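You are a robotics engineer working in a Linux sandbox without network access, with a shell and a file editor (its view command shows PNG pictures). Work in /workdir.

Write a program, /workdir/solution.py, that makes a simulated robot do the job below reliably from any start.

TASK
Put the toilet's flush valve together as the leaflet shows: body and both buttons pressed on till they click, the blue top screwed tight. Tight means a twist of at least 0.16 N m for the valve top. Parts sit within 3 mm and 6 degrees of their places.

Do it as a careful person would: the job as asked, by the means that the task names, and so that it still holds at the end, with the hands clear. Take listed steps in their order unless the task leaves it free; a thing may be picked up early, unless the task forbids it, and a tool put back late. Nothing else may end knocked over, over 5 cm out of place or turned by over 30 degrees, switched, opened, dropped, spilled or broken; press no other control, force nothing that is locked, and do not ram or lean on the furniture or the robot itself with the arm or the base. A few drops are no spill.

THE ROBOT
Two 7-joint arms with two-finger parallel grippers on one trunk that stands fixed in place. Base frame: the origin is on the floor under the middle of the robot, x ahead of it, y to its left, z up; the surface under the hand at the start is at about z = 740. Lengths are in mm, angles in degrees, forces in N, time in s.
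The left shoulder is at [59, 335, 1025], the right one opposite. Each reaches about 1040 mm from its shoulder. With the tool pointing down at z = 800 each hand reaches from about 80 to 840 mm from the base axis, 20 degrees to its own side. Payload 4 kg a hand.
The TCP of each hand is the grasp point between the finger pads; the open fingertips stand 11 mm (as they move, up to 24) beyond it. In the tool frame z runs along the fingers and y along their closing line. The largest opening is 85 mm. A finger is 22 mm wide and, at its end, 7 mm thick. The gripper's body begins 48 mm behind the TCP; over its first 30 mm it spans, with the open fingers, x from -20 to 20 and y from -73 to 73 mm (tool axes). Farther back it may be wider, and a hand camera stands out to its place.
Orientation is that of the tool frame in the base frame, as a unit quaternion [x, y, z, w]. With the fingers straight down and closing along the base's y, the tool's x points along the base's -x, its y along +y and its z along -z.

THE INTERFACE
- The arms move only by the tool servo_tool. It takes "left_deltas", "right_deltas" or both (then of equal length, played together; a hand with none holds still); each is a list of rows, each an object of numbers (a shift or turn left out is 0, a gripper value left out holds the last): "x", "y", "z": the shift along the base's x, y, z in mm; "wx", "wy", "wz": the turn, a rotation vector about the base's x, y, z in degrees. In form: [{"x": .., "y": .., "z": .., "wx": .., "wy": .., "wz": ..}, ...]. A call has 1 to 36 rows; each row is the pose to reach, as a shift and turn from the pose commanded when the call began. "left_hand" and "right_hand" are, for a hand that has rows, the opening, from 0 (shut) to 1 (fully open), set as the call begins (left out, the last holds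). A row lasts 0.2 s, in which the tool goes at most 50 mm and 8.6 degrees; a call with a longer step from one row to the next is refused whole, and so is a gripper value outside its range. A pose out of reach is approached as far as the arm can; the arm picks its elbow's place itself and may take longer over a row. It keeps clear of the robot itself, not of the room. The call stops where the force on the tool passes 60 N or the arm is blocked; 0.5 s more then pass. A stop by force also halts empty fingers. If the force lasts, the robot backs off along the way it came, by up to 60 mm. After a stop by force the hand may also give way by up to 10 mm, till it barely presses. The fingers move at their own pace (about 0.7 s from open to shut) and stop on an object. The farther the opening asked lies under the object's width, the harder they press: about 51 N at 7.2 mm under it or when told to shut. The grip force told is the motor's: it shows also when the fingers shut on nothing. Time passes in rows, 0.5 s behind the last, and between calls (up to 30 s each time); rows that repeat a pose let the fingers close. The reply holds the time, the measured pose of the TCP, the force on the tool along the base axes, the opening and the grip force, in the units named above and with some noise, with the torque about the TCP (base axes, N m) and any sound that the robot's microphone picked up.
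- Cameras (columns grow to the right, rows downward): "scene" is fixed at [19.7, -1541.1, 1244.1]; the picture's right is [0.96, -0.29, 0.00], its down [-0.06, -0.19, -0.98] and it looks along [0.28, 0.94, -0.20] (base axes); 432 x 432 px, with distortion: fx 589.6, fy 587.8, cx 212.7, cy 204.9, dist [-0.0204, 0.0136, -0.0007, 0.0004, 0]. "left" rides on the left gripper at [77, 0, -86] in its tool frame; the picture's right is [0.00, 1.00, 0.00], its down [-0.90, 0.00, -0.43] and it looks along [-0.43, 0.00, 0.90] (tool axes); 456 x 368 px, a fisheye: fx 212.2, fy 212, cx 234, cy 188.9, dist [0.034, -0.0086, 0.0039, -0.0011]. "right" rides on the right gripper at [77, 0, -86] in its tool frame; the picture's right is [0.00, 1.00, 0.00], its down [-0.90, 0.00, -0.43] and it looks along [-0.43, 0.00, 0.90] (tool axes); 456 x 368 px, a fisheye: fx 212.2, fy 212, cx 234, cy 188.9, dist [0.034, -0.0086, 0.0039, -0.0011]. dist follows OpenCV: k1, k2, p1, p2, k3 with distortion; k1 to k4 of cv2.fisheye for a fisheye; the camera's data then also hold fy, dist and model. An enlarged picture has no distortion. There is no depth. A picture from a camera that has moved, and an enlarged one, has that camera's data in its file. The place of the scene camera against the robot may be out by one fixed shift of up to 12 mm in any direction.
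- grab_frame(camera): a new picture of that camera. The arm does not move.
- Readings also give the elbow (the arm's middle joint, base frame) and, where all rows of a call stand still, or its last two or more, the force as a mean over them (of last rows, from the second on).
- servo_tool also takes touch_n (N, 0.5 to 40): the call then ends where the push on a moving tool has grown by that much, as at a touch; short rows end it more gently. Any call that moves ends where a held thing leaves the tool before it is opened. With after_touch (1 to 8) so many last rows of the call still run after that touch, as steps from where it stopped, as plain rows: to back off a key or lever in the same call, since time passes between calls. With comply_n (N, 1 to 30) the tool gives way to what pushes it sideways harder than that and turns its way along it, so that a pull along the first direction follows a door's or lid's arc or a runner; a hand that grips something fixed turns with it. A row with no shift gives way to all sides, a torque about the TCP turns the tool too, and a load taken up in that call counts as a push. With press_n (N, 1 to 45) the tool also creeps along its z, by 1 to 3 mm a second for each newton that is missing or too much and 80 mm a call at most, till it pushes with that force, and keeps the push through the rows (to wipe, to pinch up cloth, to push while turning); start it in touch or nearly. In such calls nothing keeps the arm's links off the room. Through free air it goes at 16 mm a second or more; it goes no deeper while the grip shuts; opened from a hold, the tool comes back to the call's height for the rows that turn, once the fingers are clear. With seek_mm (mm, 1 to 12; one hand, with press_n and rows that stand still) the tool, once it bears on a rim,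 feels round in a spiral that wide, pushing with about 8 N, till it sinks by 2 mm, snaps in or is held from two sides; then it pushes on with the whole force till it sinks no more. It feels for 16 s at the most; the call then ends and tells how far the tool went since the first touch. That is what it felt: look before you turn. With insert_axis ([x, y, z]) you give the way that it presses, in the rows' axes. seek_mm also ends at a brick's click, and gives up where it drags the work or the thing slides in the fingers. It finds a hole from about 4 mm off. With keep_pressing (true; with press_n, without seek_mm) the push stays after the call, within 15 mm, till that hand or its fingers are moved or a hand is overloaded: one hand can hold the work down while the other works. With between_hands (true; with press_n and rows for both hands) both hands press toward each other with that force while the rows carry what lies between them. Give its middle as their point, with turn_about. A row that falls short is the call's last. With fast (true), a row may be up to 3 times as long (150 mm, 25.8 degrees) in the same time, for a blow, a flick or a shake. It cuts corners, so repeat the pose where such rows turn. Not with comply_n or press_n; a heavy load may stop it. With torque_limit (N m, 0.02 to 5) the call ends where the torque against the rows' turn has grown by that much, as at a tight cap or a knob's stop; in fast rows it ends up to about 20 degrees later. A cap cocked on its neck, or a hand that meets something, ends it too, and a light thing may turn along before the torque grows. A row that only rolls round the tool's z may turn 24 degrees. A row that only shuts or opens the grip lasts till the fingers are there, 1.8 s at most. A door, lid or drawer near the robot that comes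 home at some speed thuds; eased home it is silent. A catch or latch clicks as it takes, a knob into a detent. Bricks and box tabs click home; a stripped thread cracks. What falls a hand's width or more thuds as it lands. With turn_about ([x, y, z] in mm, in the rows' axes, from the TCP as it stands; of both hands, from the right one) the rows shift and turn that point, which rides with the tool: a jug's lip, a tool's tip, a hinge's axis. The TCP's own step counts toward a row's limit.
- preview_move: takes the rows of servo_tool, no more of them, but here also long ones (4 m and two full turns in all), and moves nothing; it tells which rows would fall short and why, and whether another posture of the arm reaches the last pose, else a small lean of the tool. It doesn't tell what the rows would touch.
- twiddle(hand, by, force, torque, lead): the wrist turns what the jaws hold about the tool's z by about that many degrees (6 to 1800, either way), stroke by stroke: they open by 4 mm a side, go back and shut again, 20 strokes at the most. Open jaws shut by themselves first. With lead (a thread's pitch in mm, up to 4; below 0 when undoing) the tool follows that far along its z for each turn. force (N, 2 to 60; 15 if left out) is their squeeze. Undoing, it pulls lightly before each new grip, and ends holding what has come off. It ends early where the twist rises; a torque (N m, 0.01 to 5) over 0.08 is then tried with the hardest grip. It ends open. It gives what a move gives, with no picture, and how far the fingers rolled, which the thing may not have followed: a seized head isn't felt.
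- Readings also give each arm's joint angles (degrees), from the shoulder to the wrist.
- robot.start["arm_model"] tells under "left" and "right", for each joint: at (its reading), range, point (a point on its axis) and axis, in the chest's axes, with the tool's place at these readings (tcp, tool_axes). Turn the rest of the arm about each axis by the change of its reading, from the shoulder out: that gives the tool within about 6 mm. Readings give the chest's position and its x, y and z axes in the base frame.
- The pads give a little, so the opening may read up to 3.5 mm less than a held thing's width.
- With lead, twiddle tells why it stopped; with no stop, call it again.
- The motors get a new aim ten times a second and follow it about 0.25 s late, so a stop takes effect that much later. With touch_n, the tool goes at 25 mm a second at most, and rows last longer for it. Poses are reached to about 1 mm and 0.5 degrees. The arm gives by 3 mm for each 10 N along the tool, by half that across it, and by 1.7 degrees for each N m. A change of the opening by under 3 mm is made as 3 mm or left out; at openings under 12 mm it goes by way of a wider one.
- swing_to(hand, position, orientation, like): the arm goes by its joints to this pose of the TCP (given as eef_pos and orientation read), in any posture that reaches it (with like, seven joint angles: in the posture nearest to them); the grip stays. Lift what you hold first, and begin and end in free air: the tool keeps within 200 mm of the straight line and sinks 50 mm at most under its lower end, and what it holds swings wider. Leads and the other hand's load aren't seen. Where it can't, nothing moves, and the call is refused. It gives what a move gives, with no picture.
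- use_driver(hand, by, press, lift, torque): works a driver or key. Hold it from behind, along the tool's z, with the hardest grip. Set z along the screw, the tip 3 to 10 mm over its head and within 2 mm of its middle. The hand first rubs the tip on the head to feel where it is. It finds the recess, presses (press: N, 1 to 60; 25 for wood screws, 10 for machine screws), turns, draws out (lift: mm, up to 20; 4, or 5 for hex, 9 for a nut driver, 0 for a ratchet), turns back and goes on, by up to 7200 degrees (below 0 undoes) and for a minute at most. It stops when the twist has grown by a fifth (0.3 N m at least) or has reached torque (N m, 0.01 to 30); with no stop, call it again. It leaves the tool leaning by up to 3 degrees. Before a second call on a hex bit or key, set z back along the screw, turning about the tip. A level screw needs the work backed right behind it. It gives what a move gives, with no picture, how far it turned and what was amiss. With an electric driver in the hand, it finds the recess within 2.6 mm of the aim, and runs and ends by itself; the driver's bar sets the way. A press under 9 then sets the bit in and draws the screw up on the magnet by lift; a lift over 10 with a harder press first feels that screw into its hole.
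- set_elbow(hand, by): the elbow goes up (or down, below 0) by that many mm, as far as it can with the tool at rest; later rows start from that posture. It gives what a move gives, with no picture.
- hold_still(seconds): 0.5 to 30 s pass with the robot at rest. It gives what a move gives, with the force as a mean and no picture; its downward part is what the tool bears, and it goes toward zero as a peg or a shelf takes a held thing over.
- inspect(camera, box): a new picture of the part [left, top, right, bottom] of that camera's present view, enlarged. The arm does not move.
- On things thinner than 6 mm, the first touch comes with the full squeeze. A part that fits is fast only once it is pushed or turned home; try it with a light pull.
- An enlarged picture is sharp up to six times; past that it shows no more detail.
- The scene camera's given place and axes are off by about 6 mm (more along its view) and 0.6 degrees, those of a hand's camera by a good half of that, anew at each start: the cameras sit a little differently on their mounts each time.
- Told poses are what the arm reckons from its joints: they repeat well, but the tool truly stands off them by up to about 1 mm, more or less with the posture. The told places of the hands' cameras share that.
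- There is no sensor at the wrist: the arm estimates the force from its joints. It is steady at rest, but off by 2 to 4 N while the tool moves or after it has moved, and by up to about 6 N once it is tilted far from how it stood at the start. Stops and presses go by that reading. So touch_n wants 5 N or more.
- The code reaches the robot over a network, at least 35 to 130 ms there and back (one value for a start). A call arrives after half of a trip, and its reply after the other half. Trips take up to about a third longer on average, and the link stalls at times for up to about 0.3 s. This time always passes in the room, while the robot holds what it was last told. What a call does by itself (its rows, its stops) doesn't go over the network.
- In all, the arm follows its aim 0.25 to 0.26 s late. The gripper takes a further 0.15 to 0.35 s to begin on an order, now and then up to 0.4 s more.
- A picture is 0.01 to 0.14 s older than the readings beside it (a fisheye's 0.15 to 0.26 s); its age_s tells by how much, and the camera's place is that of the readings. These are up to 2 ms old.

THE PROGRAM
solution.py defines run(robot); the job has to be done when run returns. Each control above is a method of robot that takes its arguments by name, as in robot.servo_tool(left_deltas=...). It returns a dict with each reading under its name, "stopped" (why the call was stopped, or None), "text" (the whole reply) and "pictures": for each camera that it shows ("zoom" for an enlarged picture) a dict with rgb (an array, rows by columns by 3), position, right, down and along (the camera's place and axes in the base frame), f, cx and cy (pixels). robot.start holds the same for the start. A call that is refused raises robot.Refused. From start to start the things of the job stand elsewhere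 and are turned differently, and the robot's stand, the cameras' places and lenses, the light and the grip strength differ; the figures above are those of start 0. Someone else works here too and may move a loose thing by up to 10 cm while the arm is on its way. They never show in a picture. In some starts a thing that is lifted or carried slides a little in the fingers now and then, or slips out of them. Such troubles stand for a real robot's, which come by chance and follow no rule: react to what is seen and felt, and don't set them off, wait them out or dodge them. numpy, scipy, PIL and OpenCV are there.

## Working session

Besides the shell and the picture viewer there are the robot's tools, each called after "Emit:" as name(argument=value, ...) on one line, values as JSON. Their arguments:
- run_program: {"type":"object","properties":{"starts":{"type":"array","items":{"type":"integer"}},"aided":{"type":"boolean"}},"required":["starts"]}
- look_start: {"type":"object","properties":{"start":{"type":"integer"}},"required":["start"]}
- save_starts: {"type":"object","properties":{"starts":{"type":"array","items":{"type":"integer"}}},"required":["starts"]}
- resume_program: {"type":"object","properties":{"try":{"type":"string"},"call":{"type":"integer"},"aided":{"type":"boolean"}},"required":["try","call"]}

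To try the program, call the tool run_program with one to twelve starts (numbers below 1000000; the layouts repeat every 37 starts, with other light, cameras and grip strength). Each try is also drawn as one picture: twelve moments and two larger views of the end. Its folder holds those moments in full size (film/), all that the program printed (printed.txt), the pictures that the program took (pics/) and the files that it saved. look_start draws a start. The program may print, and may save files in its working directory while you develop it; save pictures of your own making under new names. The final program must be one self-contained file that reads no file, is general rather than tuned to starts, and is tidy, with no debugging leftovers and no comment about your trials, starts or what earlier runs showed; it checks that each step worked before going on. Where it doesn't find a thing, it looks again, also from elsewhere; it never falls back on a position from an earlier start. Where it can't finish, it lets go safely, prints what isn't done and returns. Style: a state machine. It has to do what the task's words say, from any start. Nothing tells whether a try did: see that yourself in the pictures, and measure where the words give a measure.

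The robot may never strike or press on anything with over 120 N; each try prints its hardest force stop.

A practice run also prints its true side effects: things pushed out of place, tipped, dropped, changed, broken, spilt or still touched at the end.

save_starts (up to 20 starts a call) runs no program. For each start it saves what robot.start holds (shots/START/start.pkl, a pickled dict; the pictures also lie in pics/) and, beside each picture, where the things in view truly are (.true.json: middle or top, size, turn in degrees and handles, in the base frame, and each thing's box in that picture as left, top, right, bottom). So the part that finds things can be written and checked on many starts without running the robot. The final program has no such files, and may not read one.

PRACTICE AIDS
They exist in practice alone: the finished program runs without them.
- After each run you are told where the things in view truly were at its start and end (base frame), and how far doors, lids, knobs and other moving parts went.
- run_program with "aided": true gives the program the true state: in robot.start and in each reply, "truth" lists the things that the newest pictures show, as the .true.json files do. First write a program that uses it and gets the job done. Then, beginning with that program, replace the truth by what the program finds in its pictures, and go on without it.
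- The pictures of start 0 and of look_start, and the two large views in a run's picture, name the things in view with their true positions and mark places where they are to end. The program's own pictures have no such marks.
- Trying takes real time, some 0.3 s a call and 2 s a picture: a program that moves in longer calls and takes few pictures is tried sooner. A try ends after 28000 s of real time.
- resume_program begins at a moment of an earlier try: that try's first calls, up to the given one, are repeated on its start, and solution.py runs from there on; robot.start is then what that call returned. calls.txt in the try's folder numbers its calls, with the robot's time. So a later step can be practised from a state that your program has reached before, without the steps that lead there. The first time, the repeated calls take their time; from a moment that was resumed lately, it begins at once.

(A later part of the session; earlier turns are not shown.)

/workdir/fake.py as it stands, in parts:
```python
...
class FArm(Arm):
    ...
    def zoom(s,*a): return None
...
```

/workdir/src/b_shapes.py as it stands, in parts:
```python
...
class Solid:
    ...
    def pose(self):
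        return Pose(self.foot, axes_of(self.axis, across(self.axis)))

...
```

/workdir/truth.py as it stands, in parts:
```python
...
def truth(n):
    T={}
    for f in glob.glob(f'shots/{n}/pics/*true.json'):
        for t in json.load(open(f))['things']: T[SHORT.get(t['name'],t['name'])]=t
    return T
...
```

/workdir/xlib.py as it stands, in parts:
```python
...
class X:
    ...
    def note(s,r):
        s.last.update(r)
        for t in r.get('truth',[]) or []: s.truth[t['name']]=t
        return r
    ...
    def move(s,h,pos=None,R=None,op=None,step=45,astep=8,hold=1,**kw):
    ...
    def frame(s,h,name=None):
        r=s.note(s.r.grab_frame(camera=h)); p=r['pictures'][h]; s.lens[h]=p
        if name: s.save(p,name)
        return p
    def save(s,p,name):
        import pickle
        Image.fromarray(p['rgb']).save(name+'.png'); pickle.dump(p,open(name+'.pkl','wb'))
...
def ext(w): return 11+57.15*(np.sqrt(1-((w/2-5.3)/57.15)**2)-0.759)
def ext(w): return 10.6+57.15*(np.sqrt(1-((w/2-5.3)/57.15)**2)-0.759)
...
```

```bash
cd /workdir && cat dev_log.py lg.py show.py grid.py ds.py bench.py bsum.py both.sh
```

```text
def run(robot):
    import pickle, time, traceback, os
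    G=globals(); log=open('log.txt','w'); T={}; clock=[0.0]; recs=[]
    NAMES={'outlet':'valve outlet','washer':'outlet washer','tube':'lift tube','float':'ring float','body':'valve body','top':'valve top','large button':'large flush button','small button':'small flush button'}
    def say(*a): print(*a,file=log,flush=True)
    def r1(v,n=1): return str(np.round(v,n).tolist()).replace(' ','')
    class Proxy:
        start=robot.start; Refused=robot.Refused
        def __getattr__(s,name):
            def call(**k):
                r=getattr(robot,name)(**k)
                for t in r.get('truth') or []: T[t['name']]=t
                clock[0]=r.get('time_s',clock[0])
                extra=[l[:110] for l in r['text'].splitlines() if l.startswith(('heard','fingers rolled','strokes','stopped:'))]
                if name=='preview_move' and 'fall short' in r['text']: extra=[r['text'][:300]]
                h='left' if 'left_deltas' in k or k.get('hand')=='left' else 'right'
                if r.get('stopped') or extra or name=='swing_to' or h+'_hand' in k and r[h+'_grasp_force']>2:
                    say(f'    {name} {h[0]}',str(r.get('stopped') or '').split('): ')[-1].replace('the force on the tool changed by as much as','touch')[:30],*extra,*( [r1(r[h+'_eef_pos']),'F',r1(r[h+'_wrist_force'],0),'op',r[h+'_opening'],r[h+'_grasp_force']] if h+'_eef_pos' in r else []))
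                return r
            return call
    def wrap(name):
        f=G[name]
        def g(*a,**k):
            t0=time.process_time(); res=f(*a,**k)
            for s in (res if isinstance(res,tuple) else [res]):
                if name=='find_load': s=a[0].pose.place(s)
                t=T.get(NAMES.get(s.shape.name)); e=''
                if s.shape.name=='valve' and 'valve outlet' in T: e='err '+r1(s.foot+36*s.axis-np.array(T['valve outlet']['centre']))
                if t: e='err '+r1(s.middle+(5*s.axis if s.shape is TOP else 0)-np.array(t['centre']))+f" tilt {s.tilt:.1f}/{t['tilt']}"
                say(f'  #{len(recs)} {name[5:]} {s.shape.name} {s.score:.2f} {r1(s.middle,0)} {e}')
                p=pics[-1]; recs.append(dict(shot=p[0],pose=(p[1].pose.point,p[1].pose.frame),balls=p[1].balls,gain=p[1].gain,solid=(s.shape.name,s.foot,s.axis,s.score),truth=t,profiles=s.shape.profiles,
                    things=[(o.shape.name,o.foot,o.axis) for o in job.things.values()]+[(o.shape.name,o.foot,o.axis) for o in [a_.pose.place(a_.held) for a_ in job.arms if a_.held is not None]],fn=name))
            return res
        G[name]=g
    pics=[]; opic=Arm.picture
    def picture(self,shot):
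        p=opic(self,shot); pics[:]=[(shot,p)]; return p
    Arm.picture=picture
    for n in ('find_loose','find_upright','find_load'): wrap(n)
    job=Job(Proxy()); snaps=[]
    def snap():
        class P(pickle.Pickler):
            def persistent_id(s,o):
                if isinstance(o,Proxy): return 'robot'
                if isinstance(o,(Shape,type)) and not (isinstance(o,type) and o.__module__!=Job.__module__):
                    for k,v in G.items():
                        if v is o: return k
                if isinstance(o,Part): return f'PARTS[{PARTS.index(o)}]'
                if isinstance(o,State): return f'State.{o.name}'
            def reducer_override(s,o):
                return (blank,(type(o),),dict(o.__dict__)) if type(o).__module__==Job.__module__ and not isinstance(o,type) and hasattr(o,'__dict__') and not callable(o) else NotImplemented
        import copyreg; blank=copyreg.__newobj__
        try: P(open(f'snap{len(snaps)}.pkl','wb')).dump({k:v for k,v in job.__dict__.items() if not callable(v)})
        except Exception as e: say('nosnap',e)
        snaps.append(0); return len(snaps)-1
    for st in State:
        def make(f,st):
            def g():
                say(f'{st.name} {job.part.shape.name if job.todo else ""} t={clock[0]:.0f} cpu={time.process_time():.0f}',
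                    f'{job.plan.arm.name} lean {job.plan.grip.lean} h {job.plan.grip.height} d {job.plan.grip.depth}' if st is State.PICK else '')
                try:
                    res=f()
                    if res is State.SET_DOWN: snap()
                    return res
                except (Setback,robot.Refused) as e: say('  !!',e,'snap',snap()); raise
                finally:
                    if st is State.SURVEY and job.scene: say('  mounts',[(round(a.mount_score,2),r1(a.mount_error),r1(a.gain,2)) for a in job.arms],'board',r1(job.scene.board.point),'leaf',r1(job.scene.leaflet.point,0),T.get('flush valve board',{}).get('centre'))
            return g
        setattr(job,st.name.lower(),make(getattr(job,st.name.lower()),st))
    try: job.run()
    except Exception:
        say(traceback.format_exc()); print(traceback.format_exc().splitlines()[-1])
    say('end t',clock[0])
    pickle.dump(recs,open('recs.pkl','wb'))
"""lg.py run [before] [after]: log lines round the setbacks"""
import sys,glob
b,a=(int(x) for x in (sys.argv[2:]+['5','2'])[:2]) if len(sys.argv)>3 else (5,2)
for f in sorted(glob.glob(f'runs/{sys.argv[1]}*/log.txt')):
    L=[l.rstrip().replace('    servo_tool','  ').replace('upright ','')[:150] for l in open(f)]
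    hit=[i for i,l in enumerate(L) if '!!' in l or 'Traceback' in l or 'thud' in l or 'crack' in l or l.startswith('SEARCH') or 'limit' in l]
    print('==',f.split('/')[1],L[-1],[l for l in L if 'cpu' in l][-1].split()[-1]); last=-1
    for i,l in enumerate(L):
        if any(-a<=h-i<=b for h in hit):
            if i>last+1 and last>0: print('   ...')
            print(l); last=i
"""show.py run-prefix id id ... : overlays of logged fits"""
import sys,glob
from vis import *
ALL={s.name:s for s in (OUTLET,WASHER,TUBE,FLOAT,BODY,TOP,LARGE_BUTTON,SMALL_BUTTON,LARGE_STEM,SMALL_STEM,PEG)}
def recs(run): return pickle.load(open(sorted(glob.glob(f'runs/{run}*/recs.pkl'),key=len)[0],'rb'))
def unpack(r):
    p=Picture(r['shot'],Pose(*r['pose']),r['balls'],r['gain']); n,f,a,sc=r['solid']
    return p,Solid(ALL.get(n) or Shape(n,*r['profiles']),f,a,sc),[Solid(ALL[m],g,b) for m,g,b in r['things'] if m!=n and (n!='valve' or length((g-f)*LEVEL)>8)]
if __name__=='__main__':
    ims=[]
    for a in sys.argv[1:]:
        if '_' in a: R=recs(a); continue
        p,s,o=unpack(R[int(a)]); ims.append(overlay(p,[s],o,k=1,text=f'#{a} {s.shape.name} {s.score:.2f}',edges=False))
    sheet(ims,min(4,len(ims)))
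def job_at(run,n):
    class U(pickle.Unpickler):
        def persistent_load(s,k): return None if k=='robot' else eval(k,vars(sys.modules['vis']))
    j=Job.__new__(Job); j.__dict__.update(U(open(f'runs/{run}/snap{n}.pkl','rb')).load()); return j
"""grid.py size cols run ids... : small overlays"""
from show import *
n,c=int(sys.argv[1]),int(sys.argv[2]); ims=[]
for a in sys.argv[3:]:
    if '_' in a: R=recs(a); tag=a.split('start')[-1]; continue
    p,s,o=unpack(R[int(a)]); ims.append(cv2.resize(overlay(p,[s],o,k=1,text=f'{tag}#{a} {s.shape.name} {s.score:.2f}',edges=False),(n,n),interpolation=cv2.INTER_AREA))
sheet(ims,c)
from show import *
def dataset(pat='runs/02[0-9]_*'):
    for d in sorted(glob.glob(pat+'/recs.pkl')):
        for i,r in enumerate(pickle.load(open(d,'rb'))):
            if r['fn']=='find_loose' and r['truth']:
                n,f,a,sc=r['solid']; s=Solid(ALL[n],f,a); e=length(s.middle+(5*a if n=='top' else 0)-r['truth']['centre'])
                dt=abs(s.tilt-r['truth']['tilt']); dt=min(dt,abs(180-s.tilt-r['truth']['tilt'])) if s.shape in REVERSIBLE else dt
                yield d.split('/')[1].replace('_start','/')[1:]+f'#{i}',r,(1 if e<6 and dt<10 else 0 if e>25 else -1)
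"""bench.py k : refits all logged loose pictures"""
from ds import *
import os,vis
out=[]; SC={}
for n,(tag,r,lab) in enumerate(dataset()):
    run='0'+tag.split('#')[0].replace('/','_start')
    if n%2!=int(sys.argv[1]) or not os.path.exists(f'runs/{run}/snap0.pkl'): continue
    if run not in SC: SC[run]=job_at(run,0).scene
    sc=SC[run]; p,s,o=unpack(r); sh=s.shape; sc.things={x.shape:x for x in o}
    if lab==0 and n%6>1 and s.score<.33: continue
    v=p.ray(p.extent/2.); spot=p.eye+v*(748+min(sh.height/2,20)-p.eye[2])/v[2]; close=length(spot-p.eye)<230 and lab!=0
    if close: spot=p.eye+v*length(s.middle-p.eye)
    class A: zoom=lambda *a:p
    reach=12 if close else .8*sh.size+6; t0=time.time()
    f=find_loose(A(),sc,sh,spot,reach,[s] if close else []); t=r['truth']
    e=length(f.middle+(5*f.axis if sh is TOP else 0)-t['centre']); dt=abs(f.tilt-t['tilt'])
    there=length((spot-t['centre'])*LEVEL)<reach+(25 if sh in(TUBE,BODY) else 8)
    out.append((tag,sh.name,there,e<6 and dt<10,round(f.score,2),round(e),round(f.tilt),round(float(sc.off_board(f.middle))),time.time()-t0,lab))
pickle.dump(out,open(f'/tmp/b{sys.argv[1]}.pkl','wb'))
import pickle,numpy as np
R=sum((pickle.load(open(f'/tmp/b{k}.pkl','rb')) for k in (0,1)),[])
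for n in sorted({r[1] for r in R}):
    X=[r for r in R if r[1]==n]; T=sorted((r for r in X if r[3]),key=lambda r:r[4]); F=sorted((r for r in X if r[5]>25),key=lambda r:-r[4])
    print(n,len(T),'med',np.median([r[4] for r in T]),'low',[(r[0],r[4]) for r in T[:3]],'\n   junk',len(F),[(r[0],r[4],r[7]) for r in F[:4]],'\n   missed',[(r[0],*r[4:7]) for r in X if r[2] and not r[3]][:8])
print('s',np.mean([r[8] for r in R]).round(2))
#!/bin/bash
export OMP_NUM_THREADS=1 OPENBLAS_NUM_THREADS=1
s=$1; shift
python3 $s 0 "$@" > /tmp/o0 2>&1 & python3 $s 1 "$@" > /tmp/o1 2>&1; wait; cat /tmp/o0 /tmp/o1
```

```bash
cd /workdir && grep -n "" runs/021_start16/log.txt | sed -n '/PICK body/,$p' | cut -c1-190 | head -90
```

```text
64:PICK body t=148 cpu=40 left lean -60 h 82 d 14
65:  #40 loose body 0.78 [720.0,144.0,776.0] err [-0.1,0.3,-1.4] tilt 90.1/91
66:    servo_tool l  [717.8,175.1,780.6] F [-0.0,0.0,0.0] op 56.5 49.5
67:INSERT body t=163 cpu=41 
68:  #41 upright valve 0.58 [642.0,46.0,809.0] err [0.8,2.8,0.5]
69:  #42 load body 0.78 [642.0,46.0,936.0] err [0.8,0.3,0.4] tilt 0.2/1
70:    servo_tool l touch was asked; the commanded [638.4,42.2,850.5] F [0.0,0.0,4.0] op 56.5 50.7
71:CHECK body t=183 cpu=42 
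72:  #43 upright valve 0.60 [641.0,46.0,809.0] err [0.3,1.4,0.9]
73:  #44 upright body 0.64 [642.0,47.0,820.0] err [1.2,1.9,1.1] tilt 0.5/0
74:PRESS body t=183 cpu=43 
75:  #45 upright valve 0.53 [640.0,45.0,811.0] err [-0.7,-0.1,0.3]
76:    servo_tool l touch was asked; the commanded [642.3,45.6,895.4] F [-1.0,0.0,2.0] op 42.8 0.1
77:  !! it did not click snap 0
78:RECOVER body t=209 cpu=43 
79:CHECK body t=211 cpu=43 
80:  #46 upright valve 0.30 [648.0,43.0,808.0] err [-1.9,-0.3,-0.4]
81:  #47 upright valve 0.47 [650.0,43.0,808.0] err [-0.5,-0.2,0.0]
82:  #48 upright valve 0.55 [650.0,43.0,808.0] err [-0.2,0.5,-0.3]
83:  #49 upright body 0.47 [649.0,43.0,822.0] err [-0.7,0.1,2.9] tilt 0.3/0
84:PRESS body t=213 cpu=44 
85:  #50 upright valve 0.42 [649.0,43.0,811.0] err [-0.8,0.2,0.7]
86:    servo_tool l touch was asked; the commanded [649.2,42.4,895.7] F [1.0,0.0,2.0] op 41.6 0.5
87:    servo_tool l the held thing left the tool;  [647.8,42.7,930.6] F [-0.0,1.0,1.0] op 42.4 0.1
88:  !! it did not click snap 1
89:RECOVER body t=237 cpu=45 
90:CHECK body t=239 cpu=45 
91:  #51 upright valve 0.64 [650.0,43.0,808.0] err [-0.7,0.4,-0.3]
92:  #52 upright body 0.51 [650.0,43.0,822.0] err [-0.2,-0.0,2.8] tilt 0.4/0
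93:PRESS body t=240 cpu=45 
94:  #53 upright valve 0.59 [650.0,44.0,811.0] err [-0.4,0.4,0.1]
95:    servo_tool l touch was asked; the commanded [650.0,43.4,895.6] F [-0.0,0.0,2.0] op 42.4 0.4
96:    servo_tool l the held thing left the tool;  [649.4,44.3,929.2] F [1.0,0.0,1.0] op 42.0 0.2
97:  !! it did not click snap 2
98:RECOVER body t=264 cpu=46 
99:CHECK body t=266 cpu=46 
100:  #54 upright valve 0.62 [650.0,45.0,808.0] err [0.8,0.5,0.2]
101:  #55 upright body 0.48 [650.0,46.0,825.0] err [1.4,1.7,5.7] tilt 0.2/0
102:CHOOSE body t=268 cpu=46 
103:PICK body t=268 cpu=47 left lean 0 h 82 d 14
104:  #56 loose body 0.42 [643.0,49.0,803.0] err [-5.9,4.5,-15.9] tilt 0.6/0
105:  !! it lies otherwise than it seemed snap 3
106:RECOVER body t=272 cpu=48 
107:CHOOSE body t=275 cpu=48 
108:  !! no arm can take it snap 4
109:RECOVER body t=275 cpu=50 
110:CHOOSE body t=280 cpu=50 
111:SEARCH body t=280 cpu=50 
112:  #57 loose body 0.34 [968.0,37.0,806.0] err [319.2,-6.9,-12.7] tilt 48.0/0
113:CHOOSE body t=285 cpu=52 
114:PICK body t=285 cpu=53 left lean 0 h 82 d 9
115:  #58 loose body 0.14 [982.0,44.0,794.0] err [333.4,-0.2,-25.3] tilt 178.9/0
116:  !! it is not where it was snap 5
117:RECOVER body t=292 cpu=54 
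118:CHOOSE body t=295 cpu=54 
119:SEARCH body t=295 cpu=54 
120:  #59 loose body 0.25 [992.0,23.0,796.0] err [343.2,-20.7,-23.2] tilt 51.7/0
121:  #60 loose body 0.49 [902.0,-153.0,776.0] err [253.3,-197.1,-43.0] tilt 90.0/0
122:CHOOSE body t=299 cpu=57 
123:PICK body t=299 cpu=58 right lean -45 h 82 d 14
124:  #61 loose body 0.11 [912.0,-156.0,801.0] err [262.6,-200.1,-18.0] tilt 27.1/0
125:  !! it is not where it was snap 6
126:RECOVER body t=311 cpu=58 
127:CHOOSE body t=314 cpu=58 
128:SEARCH body t=314 cpu=58 
129:  #62 loose body 0.48 [942.0,71.0,805.0] err [292.9,26.7,-13.6] tilt 46.7/0
130:  #63 loose body 0.51 [999.0,30.0,796.0] err [350.5,-14.4,-22.8] tilt 51.0/0
131:CHOOSE body t=317 cpu=61 
132:  !! no arm can take it snap 7
133:RECOVER body t=317 cpu=63 
134:CHOOSE body t=324 cpu=63 
135:SEARCH body t=324 cpu=63 
136:  #64 loose body 0.25 [908.0,108.0,782.0] err [259.2,63.7,-37.4] tilt 96.1/0
137:  #65 loose body 0.35 [989.0,32.0,805.0] err [339.8,-11.7,-14.2] tilt 51.8/0
138:CHOOSE body t=326 cpu=66 
139:  !! no arm can take it snap 8
140:RECOVER body t=326 cpu=70 
141:CHOOSE body t=335 cpu=70 
142:SEARCH body t=335 cpu=70 
143:  #66 loose body 0.22 [980.0,25.0,810.0] err [330.6,-19.1,-9.0] tilt 28.3/0
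144:  #67 loose body 0.27 [912.0,111.0,772.0] err [262.5,67.1,-46.6] tilt 93.8/0
145:  #68 loose body 0.19 [972.0,27.0,804.0] err [323.2,-17.0,-14.6] tilt 48.6/0
146:  #69 loose body 0.25 [981.0,29.0,805.0] err [331.7,-14.7,-14.0] tilt 50.6/0
147:  #70 loose body 0.30 [909.0,110.0,780.0] err [259.6,66.4,-39.5] tilt 87.9/0
148:  #71 loose body 0.33 [992.0,24.0,804.0] err [343.0,-19.9,-15.2] tilt 52.5/0
149:CHOOSE body t=347 cpu=79 
150:  !! no arm can take it snap 9
151:RECOVER body t=347 cpu=81 
152:CHOOSE body t=353 cpu=81 
153:SEARCH body t=353 cpu=81 
```

```bash
cd /workdir && for s in 021_start10 021_start7 021_start18 021_start13 020_start3 020_start4 020_start5 020_start38; do echo == $s; sed -n '/INSERT body/,/CHOOSE top/p' runs/$s/log.txt | grep -v "^  #.*load" | cut -c1-150 | head -32; done
```

```text
== 021_start10
INSERT body t=135 cpu=32 
  #31 upright valve 0.69 [530.0,105.0,807.0] err [-1.0,0.3,-1.1]
    servo_tool l touch was asked; the commanded [531.5,109.2,849.4] F [2.0,0.0,3.0] op 57.2 35.1
CHECK body t=160 cpu=36 
  #33 upright valve 0.64 [529.0,105.0,807.0] err [-1.8,-0.2,-0.8]
  #34 upright body 0.73 [530.0,104.0,819.0] err [-1.2,0.3,-0.2] tilt 0.5/0
PRESS body t=160 cpu=36 
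  #35 upright valve 0.53 [530.0,107.0,811.0] err [-1.4,1.6,0.1]
    servo_tool l touch was asked; the commanded [530.5,106.0,895.0] F [0.0,-0.0,3.0] op 42.4 0.0
    servo_tool l the held thing left the tool;  [531.6,103.8,889.8] F [1.0,1.0,0.0] op 42.8 0.1
  !! it did not click snap 0
RECOVER body t=185 cpu=37 
CHECK body t=187 cpu=37 
  #36 upright valve 0.14 [536.0,101.0,808.0] err [-3.7,2.5,-0.1]
  #37 upright valve 0.45 [539.0,102.0,808.0] err [-0.6,2.6,-0.2]
  #38 upright valve 0.46 [540.0,101.0,808.0] err [-0.5,2.2,-0.3]
  #39 upright body 0.49 [539.0,101.0,821.0] err [-0.8,2.5,2.0] tilt 0.3/0
PRESS body t=188 cpu=38 
  #40 upright valve 0.55 [540.0,102.0,811.0] err [-0.3,2.8,-0.1]
    servo_tool l touch was asked; the commanded [540.1,101.0,894.7] F [-1.0,0.0,2.0] op 42.4 0.1
  !! it did not click snap 1
RECOVER body t=212 cpu=39 
CHECK body t=214 cpu=39 
  #41 upright valve 0.59 [541.0,101.0,807.0] err [0.5,3.3,-0.5]
  #42 upright body 0.51 [540.0,100.0,820.0] err [0.5,2.2,1.4] tilt 0.3/0
PRESS body t=216 cpu=39 
  #43 upright valve 0.60 [541.0,99.0,811.0] err [0.8,1.4,0.2]
    servo_tool l touch was asked; the commanded [540.9,97.9,895.0] F [-0.0,1.0,2.0] op 42.4 0.6
    servo_tool l  heard: snap [540.8,98.0,893.6] F [-2.0,2.0,29.0] op 40.4 6.2
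    servo_tool l the held thing left the tool;  [540.0,97.7,930.2] F [0.0,0.0,0.0] op 42.4 0.0
CHECK body t=237 cpu=40 
  #44 upright valve 0.65 [539.0,100.0,807.0] err [1.1,1.2,-0.5]
== 021_start7
INSERT body t=162 cpu=37 
  #34 upright valve 0.68 [588.0,70.0,808.0] err [-1.3,-0.6,-0.2]
    servo_tool r touch was asked; the commanded [589.5,66.4,851.1] F [0.0,-2.0,-3.0] op 57.2 40.3
CHECK body t=183 cpu=38 
  #36 upright valve 0.55 [587.0,71.0,808.0] err [-1.9,-0.5,0.0]
  #37 upright body 0.74 [587.0,71.0,819.0] err [-1.1,0.4,0.5] tilt 0.3/0
PRESS body t=183 cpu=38 
    swing_to r  [472.6,-463.0,1068.5] F [0.0,1.0,-2.0] op 69.2 0.0
  #38 upright valve 0.47 [588.0,70.0,812.0] err [-0.7,-0.7,1.2]
    servo_tool l touch was asked; the commanded [588.0,71.5,895.9] F [-0.0,1.0,1.0] op 42.0 0.1
    servo_tool l  heard: snap [587.3,71.9,894.8] F [-6.0,3.0,31.0] op 40.0 7.1
    servo_tool l the held thing left the tool;  [587.8,71.9,930.9] F [-0.0,1.0,-0.0] op 42.4 1.1
CHECK body t=221 cpu=43 
  #39 upright valve 0.57 [588.0,71.0,808.0] err [0.4,0.0,0.3]
  #40 upright body 0.26 [588.0,71.0,820.0] err [0.4,0.1,1.8] tilt 0.7/0
  !! it does not seem to be on its seat snap 0
RECOVER body t=221 cpu=44 
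CHECK body t=224 cpu=44 
  #41 upright valve 0.73 [588.0,71.0,808.0] err [0.2,-0.3,0.1]
  #42 upright body 0.49 [588.0,70.0,821.0] err [0.1,-0.5,3.2] tilt 0.2/0
CHOOSE top t=225 cpu=44 
== 021_start18
INSERT body t=181 cpu=33 
  #36 upright valve 0.51 [635.0,-22.0,808.0] err [0.1,-0.1,0.1]
    servo_tool l touch was asked; the commanded [635.1,-17.4,848.6] F [-1.0,-2.0,-1.0] op 57.2 37.6
CHECK body t=201 cpu=34 
  #38 upright valve 0.65 [635.0,-22.0,808.0] err [0.1,0.6,-0.3]
  #39 upright body 0.53 [635.0,-23.0,820.0] err [-0.2,-0.1,0.5] tilt 0.8/0
PRESS body t=201 cpu=35 
  #40 upright valve 0.36 [637.0,-23.0,811.0] err [1.7,0.2,0.6]
    servo_tool r touch was asked; the commanded [636.3,-24.2,895.6] F [1.0,0.0,2.0] op 42.4 0.3
    servo_tool r  heard: snap [636.9,-24.0,894.4] F [-5.0,-0.0,24.0] op 40.5 5.4
    servo_tool r the held thing left the tool;  [636.7,-24.8,930.6] F [1.0,0.0,0.0] op 42.4 0.0
CHECK body t=227 cpu=35 
  #41 upright valve 0.47 [639.0,-22.0,808.0] err [1.1,0.7,0.0]
  #42 upright body 0.27 [639.0,-23.0,817.0] err [1.0,-0.2,-0.6] tilt 0.7/0
  !! it does not seem to be on its seat snap 2
RECOVER body t=227 cpu=36 
CHECK body t=230 cpu=36 
  #43 upright valve 0.54 [639.0,-23.0,808.0] err [1.5,-0.1,0.2]
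  #44 upright body 0.47 [639.0,-23.0,819.0] err [1.4,-0.1,1.2] tilt 0.2/0
CHOOSE top t=232 cpu=37 
== 021_start13
INSERT body t=144 cpu=41 
  #41 upright valve 0.55 [509.0,-70.0,808.0] err [2.1,0.9,0.2]
    servo_tool r touch was asked; the commanded [511.0,-74.0,850.8] F [1.0,-1.0,0.0] op 57.2 33.4
CHECK body t=163 cpu=43 
  #43 upright valve 0.58 [509.0,-70.0,808.0] err [1.4,1.0,0.0]
  #44 upright body 0.63 [510.0,-70.0,820.0] err [2.0,0.6,0.7] tilt 0.8/0
PRESS body t=163 cpu=43 
  #45 upright valve 0.37 [509.0,-70.0,812.0] err [1.1,1.8,0.8]
    servo_tool r touch was asked; the commanded [510.4,-69.8,895.3] F [-1.0,-0.0,1.0] op 42.5 0.2
    servo_tool r  heard: snap [509.6,-69.9,894.0] F [-4.0,-4.0,22.0] op 41.6 8.7
CHECK body t=183 cpu=44 
  #46 upright valve 0.42 [509.0,-70.0,808.0] err [1.0,1.6,0.3]
  #47 upright body 0.48 [509.0,-70.0,819.0] err [1.4,1.0,1.5] tilt 0.9/0
CHOOSE top t=183 cpu=45 
== 020_start3
INSERT body t=161 cpu=26 
  #37 upright valve 0.59 [520.0,26.0,809.0] err [0.6,-0.6,0.9]
    servo_tool l touch was asked; the commanded [518.1,22.2,850.7] F [2.0,-1.0,2.0] op 57.3 35.3
CHECK body t=181 cpu=27 
  #39 upright valve 0.64 [521.0,26.0,809.0] err [1.8,-0.2,0.8]
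  #40 upright body 0.70 [521.0,26.0,820.0] err [1.0,1.0,1.2] tilt 0.6/0
PRESS body t=181 cpu=27 
  #41 upright valve 0.33 [520.0,25.0,812.0] err [0.8,-1.1,1.2]
    servo_tool l touch was asked; the commanded [520.7,24.5,895.6] F [-1.0,-0.0,3.0] op 42.3 0.7
    servo_tool l the held thing left the tool;  [519.8,24.7,895.6] F [-0.0,1.0,1.0] op 42.1 0.1
  !! it did not click snap 2
RECOVER body t=197 cpu=27 
CHECK body t=200 cpu=27 
  #42 upright valve 0.55 [520.0,24.0,808.0] err [0.8,-1.6,0.3]
  #43 upright body 0.48 [520.0,25.0,821.0] err [-0.0,-0.5,2.2] tilt 0.1/0
PRESS body t=201 cpu=28 
  #44 upright valve 0.43 [520.0,26.0,812.0] err [1.2,-0.3,1.0]
    servo_tool l touch was asked; the commanded [521.0,26.1,895.5] F [0.0,1.0,4.0] op 42.1 0.3
    servo_tool l  heard: snap [521.1,26.6,894.6] F [-2.0,2.0,31.0] op 40.0 6.5
    servo_tool l the held thing left the tool;  [520.3,27.0,930.8] F [-0.0,-1.0,1.0] op 42.3 1.1
CHECK body t=222 cpu=28 
  #45 upright valve 0.60 [519.0,26.0,808.0] err [1.2,0.4,0.1]
  #46 upright body 0.52 [519.0,26.0,820.0] err [1.2,0.4,1.7] tilt 0.7/0
CHOOSE top t=222 cpu=29 
== 020_start4
INSERT body t=136 cpu=27 
  #33 upright valve 0.65 [443.0,138.0,808.0] err [0.8,0.7,-0.5]
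    servo_tool l touch was asked; the commanded [446.3,142.1,849.0] F [-0.0,-2.0,2.0] op 56.4 36.9
CHECK body t=156 cpu=29 
  #35 upright valve 0.63 [444.0,137.0,807.0] err [0.7,-1.0,-0.6]
  #36 upright body 0.76 [444.0,137.0,819.0] err [1.0,-0.9,0.1] tilt 0.7/0
PRESS body t=156 cpu=29 
  #37 upright valve 0.54 [445.0,138.0,811.0] err [1.8,-0.4,0.0]
    servo_tool l touch was asked; the commanded [445.6,137.1,895.1] F [-0.0,-2.0,3.0] op 42.0 0.3
    servo_tool l the held thing left the tool;  heard: snap [444.4,137.4,893.4] F [-1.0,-1.0,7.0] op 42.4 1.5
CHECK body t=174 cpu=30 
  #38 upright valve 0.43 [440.0,141.0,808.0] err [1.5,0.1,-0.1]
  #39 upright body 0.58 [439.0,141.0,819.0] err [1.4,0.3,0.8] tilt 0.9/0
CHOOSE top t=174 cpu=30 
== 020_start5
INSERT body t=188 cpu=41 
    servo_tool r the held thing left the tool;  [454.2,-230.1,902.1] F [-2.0,-2.0,1.0] op 49.3 0.2
  !! the right arm was stopped on its way snap 5
RECOVER body t=190 cpu=41 
CHECK body t=192 cpu=41 
  #56 upright valve 0.69 [500.0,-44.0,808.0] err [-0.7,-1.7,-0.4]
  #57 upright body 0.32 [500.0,-41.0,809.0] err [16.3,210.9,7.1] tilt 0.2/0
CHOOSE body t=195 cpu=42 
SEARCH body t=195 cpu=42 
  #58 loose body 0.21 [751.0,-374.0,796.0] err [267.3,-122.5,-6.1] tilt 50.1/0
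  #59 loose body 0.57 [485.0,-252.0,803.0] err [0.6,-0.0,1.2] tilt 0.8/0
CHOOSE body t=204 cpu=45 
PICK body t=204 cpu=45 right lean 0 h 82 d 14
  #60 loose body 0.61 [485.0,-252.0,803.0] err [0.5,-0.1,1.0] tilt 0.6/0
    servo_tool r  [484.8,-251.9,836.7] F [0.0,-1.0,0.0] op 57.1 41.0
INSERT body t=219 cpu=46 
  #61 upright valve 0.63 [500.0,-44.0,808.0] err [-0.1,-1.6,0.2]
    servo_tool r touch was asked; the commanded [500.3,-43.0,854.3] F [1.0,-0.0,1.0] op 57.1 40.7
CHECK body t=236 cpu=47 
  #63 upright valve 0.48 [502.0,-44.0,808.0] err [0.5,-1.0,0.2]
  #64 upright body 0.61 [501.0,-44.0,821.0] err [-0.0,-0.5,1.6] tilt 0.9/0
PRESS body t=236 cpu=47 
  #65 upright valve 0.41 [501.0,-44.0,811.0] err [-0.1,-1.2,0.2]
    servo_tool r touch was asked; the commanded [500.7,-44.2,895.8] F [1.0,-1.0,1.0] op 42.3 0.3
    servo_tool r  heard: snap [499.9,-43.9,894.7] F [-1.0,-2.0,19.0] op 40.3 5.4
    servo_tool r the held thing left the tool;  [500.3,-44.9,929.9] F [-1.0,-1.0,-0.0] op 42.0 0.2
CHECK body t=252 cpu=48 
  #66 upright valve 0.51 [501.0,-44.0,808.0] err [0.3,-1.2,0.2]
  #67 upright body 0.57 [501.0,-44.0,820.0] err [-0.0,-0.9,1.8] tilt 1.0/0
CHOOSE top t=252 cpu=48 
== 020_start38
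INSERT body t=138 cpu=27 
  #31 upright valve 0.55 [536.0,-158.0,808.0] err [-0.1,-0.0,-0.2]
    servo_tool l touch was asked; the commanded [531.7,-159.9,851.2] F [1.0,-0.0,-1.0] op 57.2 28.4
CHECK body t=158 cpu=28 
  #33 upright valve 0.62 [536.0,-159.0,808.0] err [0.5,0.7,0.3]
  #34 upright body 0.59 [537.0,-159.0,820.0] err [1.7,0.7,0.9] tilt 0.4/0
PRESS body t=158 cpu=28 
  #35 upright valve 0.47 [535.0,-160.0,811.0] err [0.5,-0.1,0.5]
    servo_tool r touch was asked; the commanded [536.5,-159.9,895.5] F [0.0,2.0,0.0] op 42.0 0.1
    servo_tool r  heard: snap [537.2,-160.2,894.6] F [-2.0,1.0,14.0] op 39.6 5.4
CHECK body t=178 cpu=29 
  #36 upright valve 0.46 [535.0,-159.0,807.0] err [0.4,0.9,-0.9]
  #37 upright body 0.58 [535.0,-160.0,819.0] err [0.1,0.5,1.4] tilt 0.4/0
CHOOSE top t=178 cpu=29 
```

```bash
cd /workdir && ls runs/021_start16 runs/021_start16/film | head -40; awk '$0 ~ /./' runs/021_start16/calls.txt | sed -n '1,3p'; grep -n "" runs/021_start16/calls.txt | awk -F'[ :]' '{print}' | sed -n '165,215p' | cut -c1-170
```

```text
runs/021_start16:
calls.txt
film
film.png
log.txt
pics
printed.txt
recs.pkl
snap0.pkl
snap1.pkl
snap10.pkl
snap11.pkl
snap2.pkl
snap3.pkl
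snap4.pkl
snap5.pkl
snap6.pkl
snap7.pkl
snap8.pkl
snap9.pkl
solution.py

runs/021_start16/film:
00_0s.png
01_18s.png
02_42s.png
03_58s.png
04_93s.png
05_118s.png
06_146s.png
07_189s.png
08_223s.png
09_262s.png
10_327s.png
11_371s.png
1 0.1 s grab_frame
2 0.2 s grab_frame
3 4.6 s preview_move
165:165 226.6 s servo_tool
166:166 227.6 s servo_tool
167:167 228.5 s servo_tool
168:168 229.5 s servo_tool
169:169 230.5 s servo_tool
170:170 231.5 s servo_tool
171:171 233.2 s servo_tool
172:172 234.1 s servo_tool
173:173 235.1 s servo_tool
174:174 236.1 s servo_tool
175:175 237.1 s servo_tool
176:176 238.2 s hold_still
177:177 239.3 s hold_still
178:178 239.4 s preview_move
179:179 240.5 s servo_tool
180:180 240.6 s inspect
181:181 240.9 s inspect
182:182 242.0 s servo_tool
183:183 242.1 s preview_move
184:184 244.0 s servo_tool
185:185 244.1 s inspect
186:186 245.5 s servo_tool
187:187 247.3 s servo_tool
188:188 249.0 s servo_tool
189:189 250.0 s servo_tool
190:190 251.0 s servo_tool
191:191 251.9 s servo_tool
192:192 252.9 s servo_tool
193:193 253.9 s servo_tool
194:194 254.9 s servo_tool
195:195 255.9 s servo_tool
196:196 257.4 s servo_tool
197:197 258.4 s servo_tool
198:198 259.3 s servo_tool
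199:199 260.3 s servo_tool
200:200 261.3 s servo_tool
201:201 262.3 s servo_tool
202:202 263.3 s servo_tool
203:203 264.3 s servo_tool
204:204 265.4 s hold_still
205:205 266.4 s hold_still
206:206 266.5 s preview_move
207:207 267.7 s servo_tool
208:208 267.8 s inspect
209:209 268.1 s inspect
210:210 270.7 s servo_tool
211:211 270.8 s preview_move
212:212 272.1 s servo_tool
213:213 272.2 s inspect
214:214 274.2 s hold_still
215:215 275.3 s hold_still
```

```bash
cd /workdir && sed -n '128,150p' runs/021_start16/calls.txt | tr '\n' ';'; cat xlib.py | head -80; cat mk.sh
```

```text
128 187.9 s inspect;129 189.3 s servo_tool;130 191.1 s servo_tool;131 192.8 s servo_tool;132 193.7 s servo_tool;133 194.8 s servo_tool;134 195.8 s servo_tool;135 196.8 s servo_tool;136 198.3 s servo_tool;137 199.9 s servo_tool;138 201.6 s servo_tool;139 202.6 s servo_tool;140 203.6 s servo_tool;141 204.6 s servo_tool;142 205.5 s servo_tool;143 206.6 s servo_tool;144 207.6 s servo_tool;145 208.8 s servo_tool;146 209.8 s hold_still;147 210.9 s hold_still;148 211.0 s preview_move;149 213.0 s servo_tool;150 213.1 s inspect;import numpy as np, time
from PIL import Image
from scipy.spatial.transform import Rotation as Rot
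def unit(v): v=np.asarray(v,float); return v/np.linalg.norm(v)
def Rz(a): return Rot.from_euler('z',a,degrees=True).as_matrix()
def Ry(a): return Rot.from_euler('y',a,degrees=True).as_matrix()
def Rx(a): return Rot.from_euler('x',a,degrees=True).as_matrix()
DOWN=np.diag([-1.,1,-1])
CAMP=np.array([77.,0,-86])
def tool(yaw=0,pitch=0,roll=0):
    return Rz(yaw)@Ry(-pitch)@DOWN@Rz(roll)
def project(p,X):
    X=np.atleast_2d(np.asarray(X,float))-p['position']
    c=np.stack([X@p['right'],X@p['down'],X@p['along']],-1)
    if p.get('model')=='fisheye':
        r=np.hypot(c[:,0],c[:,1]); th=np.arctan2(r,c[:,2]); k=p['dist']
        d=th*(1+k[0]*th**2+k[1]*th**4+k[2]*th**6+k[3]*th**8)/np.maximum(r,1e-9)
        return np.stack([p['f']*c[:,0]*d+p['cx'],p['fy']*c[:,1]*d+p['cy']],-1)
    return np.stack([p['f']*c[:,0]/c[:,2]+p['cx'],p['f']*c[:,1]/c[:,2]+p['cy']],-1)
class X:
    def __init__(s,robot):
        s.r=robot; s.last=dict(robot.start); s.truth={}; s.note(robot.start); s.lens={k:v for k,v in robot.start['pictures'].items()}
    def note(s,r):
        s.last.update(r)
        for t in r.get('truth',[]) or []: s.truth[t['name']]=t
        return r
    def pose(s,h): return np.array(s.last[h+'_eef_pos']),Rot.from_quat(s.last[h+'_orientation']).as_matrix()
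    def move(s,h,pos=None,R=None,op=None,step=45,astep=8,hold=1,**kw):
        for _ in range(3):
            p0,R0=s.pose(h)
            p=p0 if pos is None else np.asarray(pos,float); Rr=R0 if R is None else R
            w=Rot.from_matrix(Rr@R0.T).as_rotvec(degrees=True); d=p-p0
            n=int(max(1,np.ceil(np.linalg.norm(d)/step),np.ceil(np.linalg.norm(w)/astep)))
            m=min(n,36-hold)
            fr=[(i+1)/n for i in range(m)]; fr+= [fr[-1]]*hold
            rows=[dict(x=d[0]*f,y=d[1]*f,z=d[2]*f,wx=w[0]*f,wy=w[1]*f,wz=w[2]*f) for f in fr]
            a={h+'_deltas':rows}; a.update(kw)
            if op is not None: a[h+'_hand']=float(np.clip(op/85,0,1))
            r=s.note(s.r.servo_tool(**a))
            if m==n or r['stopped']: break
        p1,R1=s.pose(h)
        print(h,'move err',np.round(p1-p,1),round(np.degrees(Rot.from_matrix(R1@Rr.T).magnitude()),1),'F',r[h+'_wrist_force'],'open',r[h+'_opening'],r[h+'_grasp_force'],'stop',r['stopped'],'pics',list(r.get('pictures',{})), 't',r['time_s'])
        return r
    def grip(s,h,op):
        return s.move(h,op=op,hold=5)
    def frame(s,h,name=None):
        r=s.note(s.r.grab_frame(camera=h)); p=r['pictures'][h]; s.lens[h]=p
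        if name: s.save(p,name)
        return p
    def save(s,p,name):
        import pickle
        Image.fromarray(p['rgb']).save(name+'.png'); pickle.dump(p,open(name+'.pkl','wb'))
    def cam(s,h):
        p=dict(s.lens[h])
        if h!='scene':
            t,R=s.pose(h); p['position']=t+R@CAMP; p['right']=R@[0,1,0]; p['down']=R@unit([-.9028,0,-.4301]); p['along']=R@unit([-.4301,0,.9028])
        return p
    def zoom(s,h,c,rad,name=None):
        p=s.cam(h); u=project(p,c)[0]; d=np.linalg.norm(np.asarray(c)-p['position']); r=p['f']*rad/d
        H,W=p['rgb'].shape[:2]
        box=[max(0,u[0]-r),max(0,u[1]-r),min(W,u[0]+r),min(H,u[1]+r)]
        z=s.note(s.r.inspect(camera=h,box=[int(round(b)) for b in box]))['pictures']['zoom']
        if name: s.save(z,name)
        return z
    def view(s,h,c,dist,yaw,pitch):
        "camera axis through c; pitch = tool's lean forward"
        R=tool(yaw,pitch); al=R@unit([-.4301,0,.9028])
        return s.move(h,np.asarray(c)-al*dist-R@CAMP,R)
def ext(w): return 11+57.15*(np.sqrt(1-((w/2-5.3)/57.15)**2)-0.759)
def ext(w): return 10.6+57.15*(np.sqrt(1-((w/2-5.3)/57.15)**2)-0.759)
def show(r,h):
    print('   ->',{k:r.get(k) for k in ('time_s',h+'_eef_pos',h+'_wrist_force',h+'_ft_torque',h+'_opening',h+'_grasp_force',h+'_joint angles')})
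    print('      ',[l for l in r['text'].split('\n') if not l.startswith(('left_','right_','chest','time_s'))])
def tell(x,h,*names):
    x.frame(h)
    for n in names: print('   TRUTH',x.truth[n])
#!/bin/bash
cat xlib.py $1 > solution.py
```

View /workdir/runs/021_start16/film/08_223s.png

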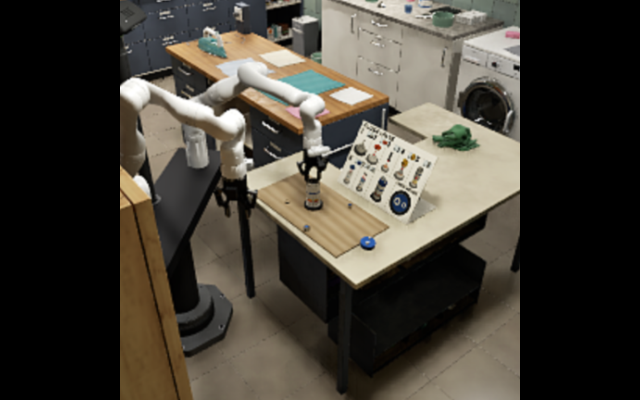

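```bash
cd /workdir && cat > p1.py <<'E'
def run(robot):
    x=X(robot); h='left'
    p0,R0=x.pose(h); print(p0, np.round(R0,2).tolist())
    for i in range(12):
        p,R=x.pose(h)
        drift=R@((R.T@(p0-p))*[1,1,0]); d=R0[:,2]*2+0.7*drift
        row=dict(x=d[0],y=d[1],z=d[2])
        r=x.note(robot.servo_tool(left_deltas=[row,row]))
        print(i,np.round(np.array(r['left_eef_pos'])-p0,1),r['left_wrist_force'],r['left_ft_torque'],r['left_opening'],r['left_grasp_force'],r['stopped'],[l for l in r['text'].splitlines() if 'heard' in l])
        if i in (0,4,6,8,11):
            x.frame(h); x.zoom(h,x.pose(h)[0]+[0,0,-25],45,f'z{i}'); print('   ',[(np.round(x.truth[n]['centre'],1).tolist(),x.truth[n]['tilt']) for n in ('valve body',)])
E
./mk.sh p1.py
```

```text
(no output)
```

Emit:
resume_program(try="021_start16", call=130, aided=true)

```text
start 16: the program ran to its end; ended at 206 s after 22 calls; force stops 0; side effects: fv body is still touched; picture: runs/022_start16/film.png
truly, at the start (base frame, mm): valve outlet middle [642.0, 45.0, 784.0], turned 37.0 degrees; outlet washer middle [536.0, 53.0, 759.0], turned -43.0 degrees; lift tube middle [621.0, -63.0, 790.0], turned -122.0 degrees; ring float middle [487.0, 140.0, 765.0], turned -43.0 degrees; valve body middle [725.0, 144.0, 777.0], turned 94.0 degrees; valve top middle [891.0, -190.0, 759.0], turned 76.0 degrees; large flush button middle [644.0, -126.0, 756.0], turned -75.0 degrees; small flush button middle [805.0, 44.0, 756.0], turned 51.0 degrees; flush valve board middle [671.0, 22.0, 752.0], turned -43.0 degrees
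truly, at the end (base frame, mm): valve outlet middle [641.0, 45.0, 784.0], turned 39.0 degrees; lift tube middle [641.0, 45.0, 826.0], turned -123.0 degrees; ring float middle [640.0, 45.0, 805.0], turned -47.0 degrees; valve body middle [641.0, 45.0, 819.0], turned -146.0 degrees; valve top middle [891.0, -190.0, 759.0], turned 76.0 degrees; large flush button middle [644.0, -126.0, 756.0], turned -75.0 degrees; small flush button middle [805.0, 44.0, 756.0], turned 51.0 degrees; flush valve board middle [671.0, 22.0, 752.0], turned -43.0 degrees; flush valve leaflet middle [952.0, 174.0, 873.0], turned -43.0 degrees
[642.   45.8 900.8] [[-0.26, -0.97, 0.0], [-0.97, 0.26, 0.0], [-0.0, -0.0, -1.0]]
0 [ 0.   0.  -2.5] [-0.7, 0.4, 0.0] [0.01, -0.35, 0.19] 42.4 0.1 None []
    [([641.0, 45.0, 819.0], 0)]
1 [ 0.2 -0.1 -4.3] [-0.6, 0.7, 0.0] [0.0, -0.34, 0.13] 42.4 0.0 None []
2 [ 0.2 -0.2 -5.2] [-0.6, 1.0, 2.1] [0.0, -0.28, 0.15] 42.8 0.1 None []
3 [ 0.3 -0.3 -5.3] [-1.0, 1.2, 5.2] [0.02, -0.22, 0.15] 42.8 1.1 None []
4 [ 0.3  0.  -5.4] [-1.2, 0.8, 7.8] [0.01, -0.21, 0.13] 42.8 1.6 None []
    [([641.0, 45.0, 819.0], 0)]
5 [ 0.  -0.2 -5.4] [-0.5, 1.2, 9.0] [0.06, -0.19, 0.16] 42.8 2.0 None []
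6 [ 0.2  0.  -5.5] [-1.5, 1.0, 11.5] [0.06, -0.14, 0.17] 43.3 2.1 None []
    [([641.0, 45.0, 819.0], 0)]
7 [-0.6 -0.3 -4.9] [-2.9, 2.8, 16.6] [0.02, 0.33, 0.22] 39.9 3.8 None []
8 [-0.7  0.  -5. ] [-3.0, 0.9, 17.3] [0.06, 0.3, 0.18] 39.9 3.4 None []
    [([642.0, 45.0, 819.0], 0)]
9 [ 0.7  0.1 -4.9] [-1.4, 1.2, 4.5] [-0.25, -0.03, 0.22] 39.7 1.1 stopped in row 2 (left hand): the held thing left the tool; the commanded pose is now the measured one []
10 [ 0.8 -0.3 -5.6] [0.6, 0.6, 5.9] [-0.02, 0.23, 0.14] 42.8 0.4 None []
11 [ 0.5 -0.5 -5.7] [0.9, 1.1, 8.5] [-0.05, 0.3, 0.14] 42.8 1.3 None []
    [([641.0, 45.0, 819.0], 0)]
```

```bash
cd /workdir && ls runs/022_start16 && python3 -c "
from PIL import Image
ims=[Image.open(f'runs/022_start16/z{i}.png').resize((400,400)) for i in (0,6,8,11)]
m=Image.new('RGB',(1600,400))
for i,a in enumerate(ims): m.paste(a,(400*i,0))
m.save('m.png')"
```

```text
calls.txt
film
film.png
pics
printed.txt
solution.py
z0.pkl
z0.png
z11.pkl
z11.png
z4.pkl
z4.png
z6.pkl
z6.png
z8.pkl
z8.png
```

View /workdir/m.png

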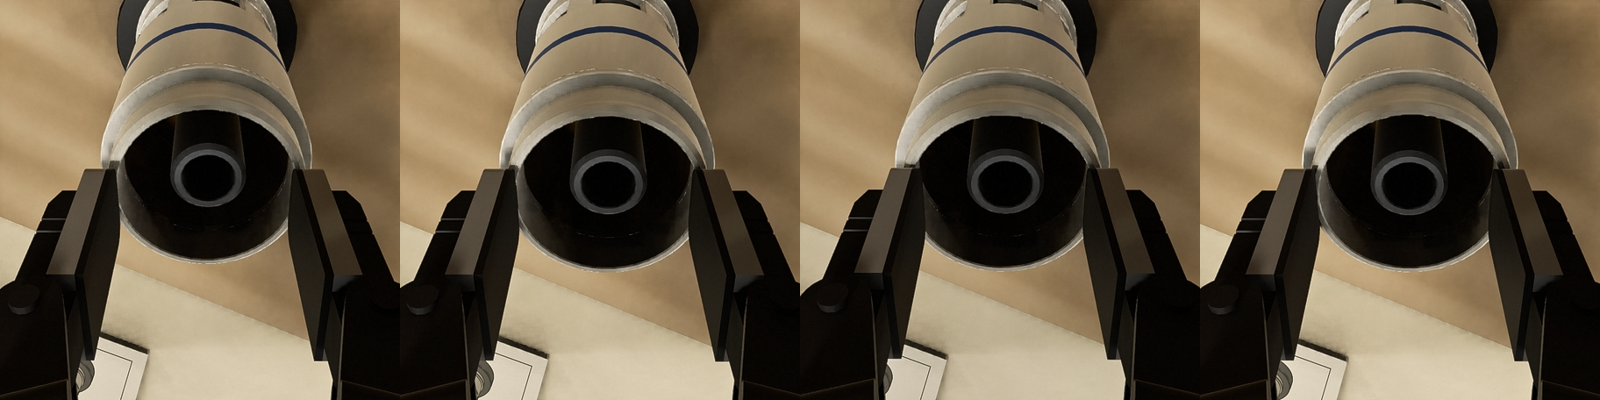

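```bash
cd /workdir && cat > p1.py <<'E'
def run(robot):
    x=X(robot); h='left'
    x.move(h,op=62,hold=3)
    p,R=x.pose(h); x.move(h,p*[1,1,0]+[0,0,748+17.5+96+3+ext(49.6)],step=5,hold=2)
    x.move(h,op=41,hold=1)
    p0,R0=x.pose(h)
    def rep(i,r): print(i,np.round(np.array(r['left_eef_pos'])-p0,1),r['left_wrist_force'],r['left_ft_torque'],r['left_opening'],r['left_grasp_force'],r['stopped'],[l for l in r['text'].splitlines() if 'heard' in l],r['time_s'])
    for i in range(8):
        p,R=x.pose(h)
        drift=R@((R.T@(p0-p))*[1,1,0]); d=R0[:,2]*4+0.7*drift
        rows=[dict(x=d[0]*f,y=d[1]*f,z=d[2]*f) for f in (.5,1,1,1,1)]
        r=x.note(robot.servo_tool(left_deltas=rows)); rep(i,r)
        if 'snap' in r['text'] or r['stopped']: break
        if i in (2,4): rep('hold',x.note(robot.hold_still(seconds=1)))
    x.frame(h); x.zoom(h,x.pose(h)[0]+[0,0,-25],45,f'z0'); print('   ',[(np.round(x.truth[n]['centre'],1).tolist(),x.truth[n]['tilt']) for n in ('valve body',)])
E
./mk.sh p1.py
```

```text
(no output)
```

Emit:
resume_program(try="021_start16", call=130, aided=true)

```text
start 16: the program ran to its end; ended at 213 s after 15 calls; force stops 0; side effects: fv body is still touched; picture: runs/023_start16/film.png
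truly, at the start (base frame, mm): valve outlet middle [642.0, 45.0, 784.0], turned 37.0 degrees; outlet washer middle [536.0, 53.0, 759.0], turned -43.0 degrees; lift tube middle [621.0, -63.0, 790.0], turned -122.0 degrees; ring float middle [487.0, 140.0, 765.0], turned -43.0 degrees; valve body middle [725.0, 144.0, 777.0], turned 94.0 degrees; valve top middle [891.0, -190.0, 759.0], turned 76.0 degrees; large flush button middle [644.0, -126.0, 756.0], turned -75.0 degrees; small flush button middle [805.0, 44.0, 756.0], turned 51.0 degrees; flush valve board middle [671.0, 22.0, 752.0], turned -43.0 degrees
truly, at the end (base frame, mm): valve outlet middle [641.0, 45.0, 784.0], turned 39.0 degrees; lift tube middle [641.0, 45.0, 826.0], turned -123.0 degrees; ring float middle [640.0, 45.0, 805.0], turned -47.0 degrees; valve body middle [641.0, 45.0, 818.0], turned -144.0 degrees; valve top middle [891.0, -190.0, 759.0], turned 76.0 degrees; large flush button middle [645.0, -126.0, 756.0], turned -75.0 degrees; small flush button middle [805.0, 44.0, 756.0], turned 51.0 degrees; flush valve board middle [671.0, 22.0, 752.0], turned -43.0 degrees; flush valve leaflet middle [952.0, 174.0, 873.0], turned -43.0 degrees
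left move err [0. 0. 0.] 0.0 F [0.2, 0.2, 0.3] open 62.4 0.1 stop None pics [] t 192.9
left move err [-0.2 -0.4 -0.6] 0.0 F [0.8, 0.7, 1.0] open 62.4 0.2 stop None pics [] t 194.6
left move err [ 0.  -0.1  0.3] 0.0 F [0.7, 0.7, 1.1] open 50.0 49.5 stop None pics [] t 197.1
0 [ 0.  -0.1 -0.1] [-0.7, 1.4, 6.4] [-0.16, 0.17, 0.38] 50.0 49.4 None [] 198.7
1 [ 0.1 -0.3 -0.1] [-1.9, 2.3, 11.8] [-0.1, 0.29, 0.37] 50.0 50.0 None [] 200.3
2 [ 0.2 -0.2 -0.2] [-3.2, 2.0, 16.8] [-0.07, 0.42, 0.36] 50.0 50.0 None [] 201.8
hold [ 0.2 -0.2 -0.2] [-3.1, 2.0, 16.8] [-0.09, 0.41, 0.36] 50.0 49.8 None [] 203.4
3 [ 0.5 -0.4 -0.4] [-3.7, 2.1, 20.3] [-0.07, 0.45, 0.36] 50.0 50.8 None [] 205.0
4 [ 1.5 -0.4 -0.9] [-2.7, 2.1, 24.3] [-0.32, 0.44, 0.41] 50.4 49.9 None [] 206.6
hold [ 1.5 -0.4 -0.9] [-2.6, 2.1, 24.2] [-0.32, 0.44, 0.42] 50.4 50.5 None [] 208.2
5 [ 1.8 -0.9 -2.2] [-1.9, 1.7, 27.5] [-0.18, 0.48, 0.35] 50.4 50.7 None [] 209.8
6 [ 0.7 -0.7 -2.4] [-2.5, 1.6, 31.8] [-0.17, 0.57, 0.35] 50.4 50.5 None [] 211.3
7 [-0.6  0.2 -3.5] [-5.9, 2.9, 36.5] [-0.03, 0.68, 0.15] 50.0 49.1 None ['heard: snap'] 212.9
    [([641.0, 45.0, 818.0], 0)]
```

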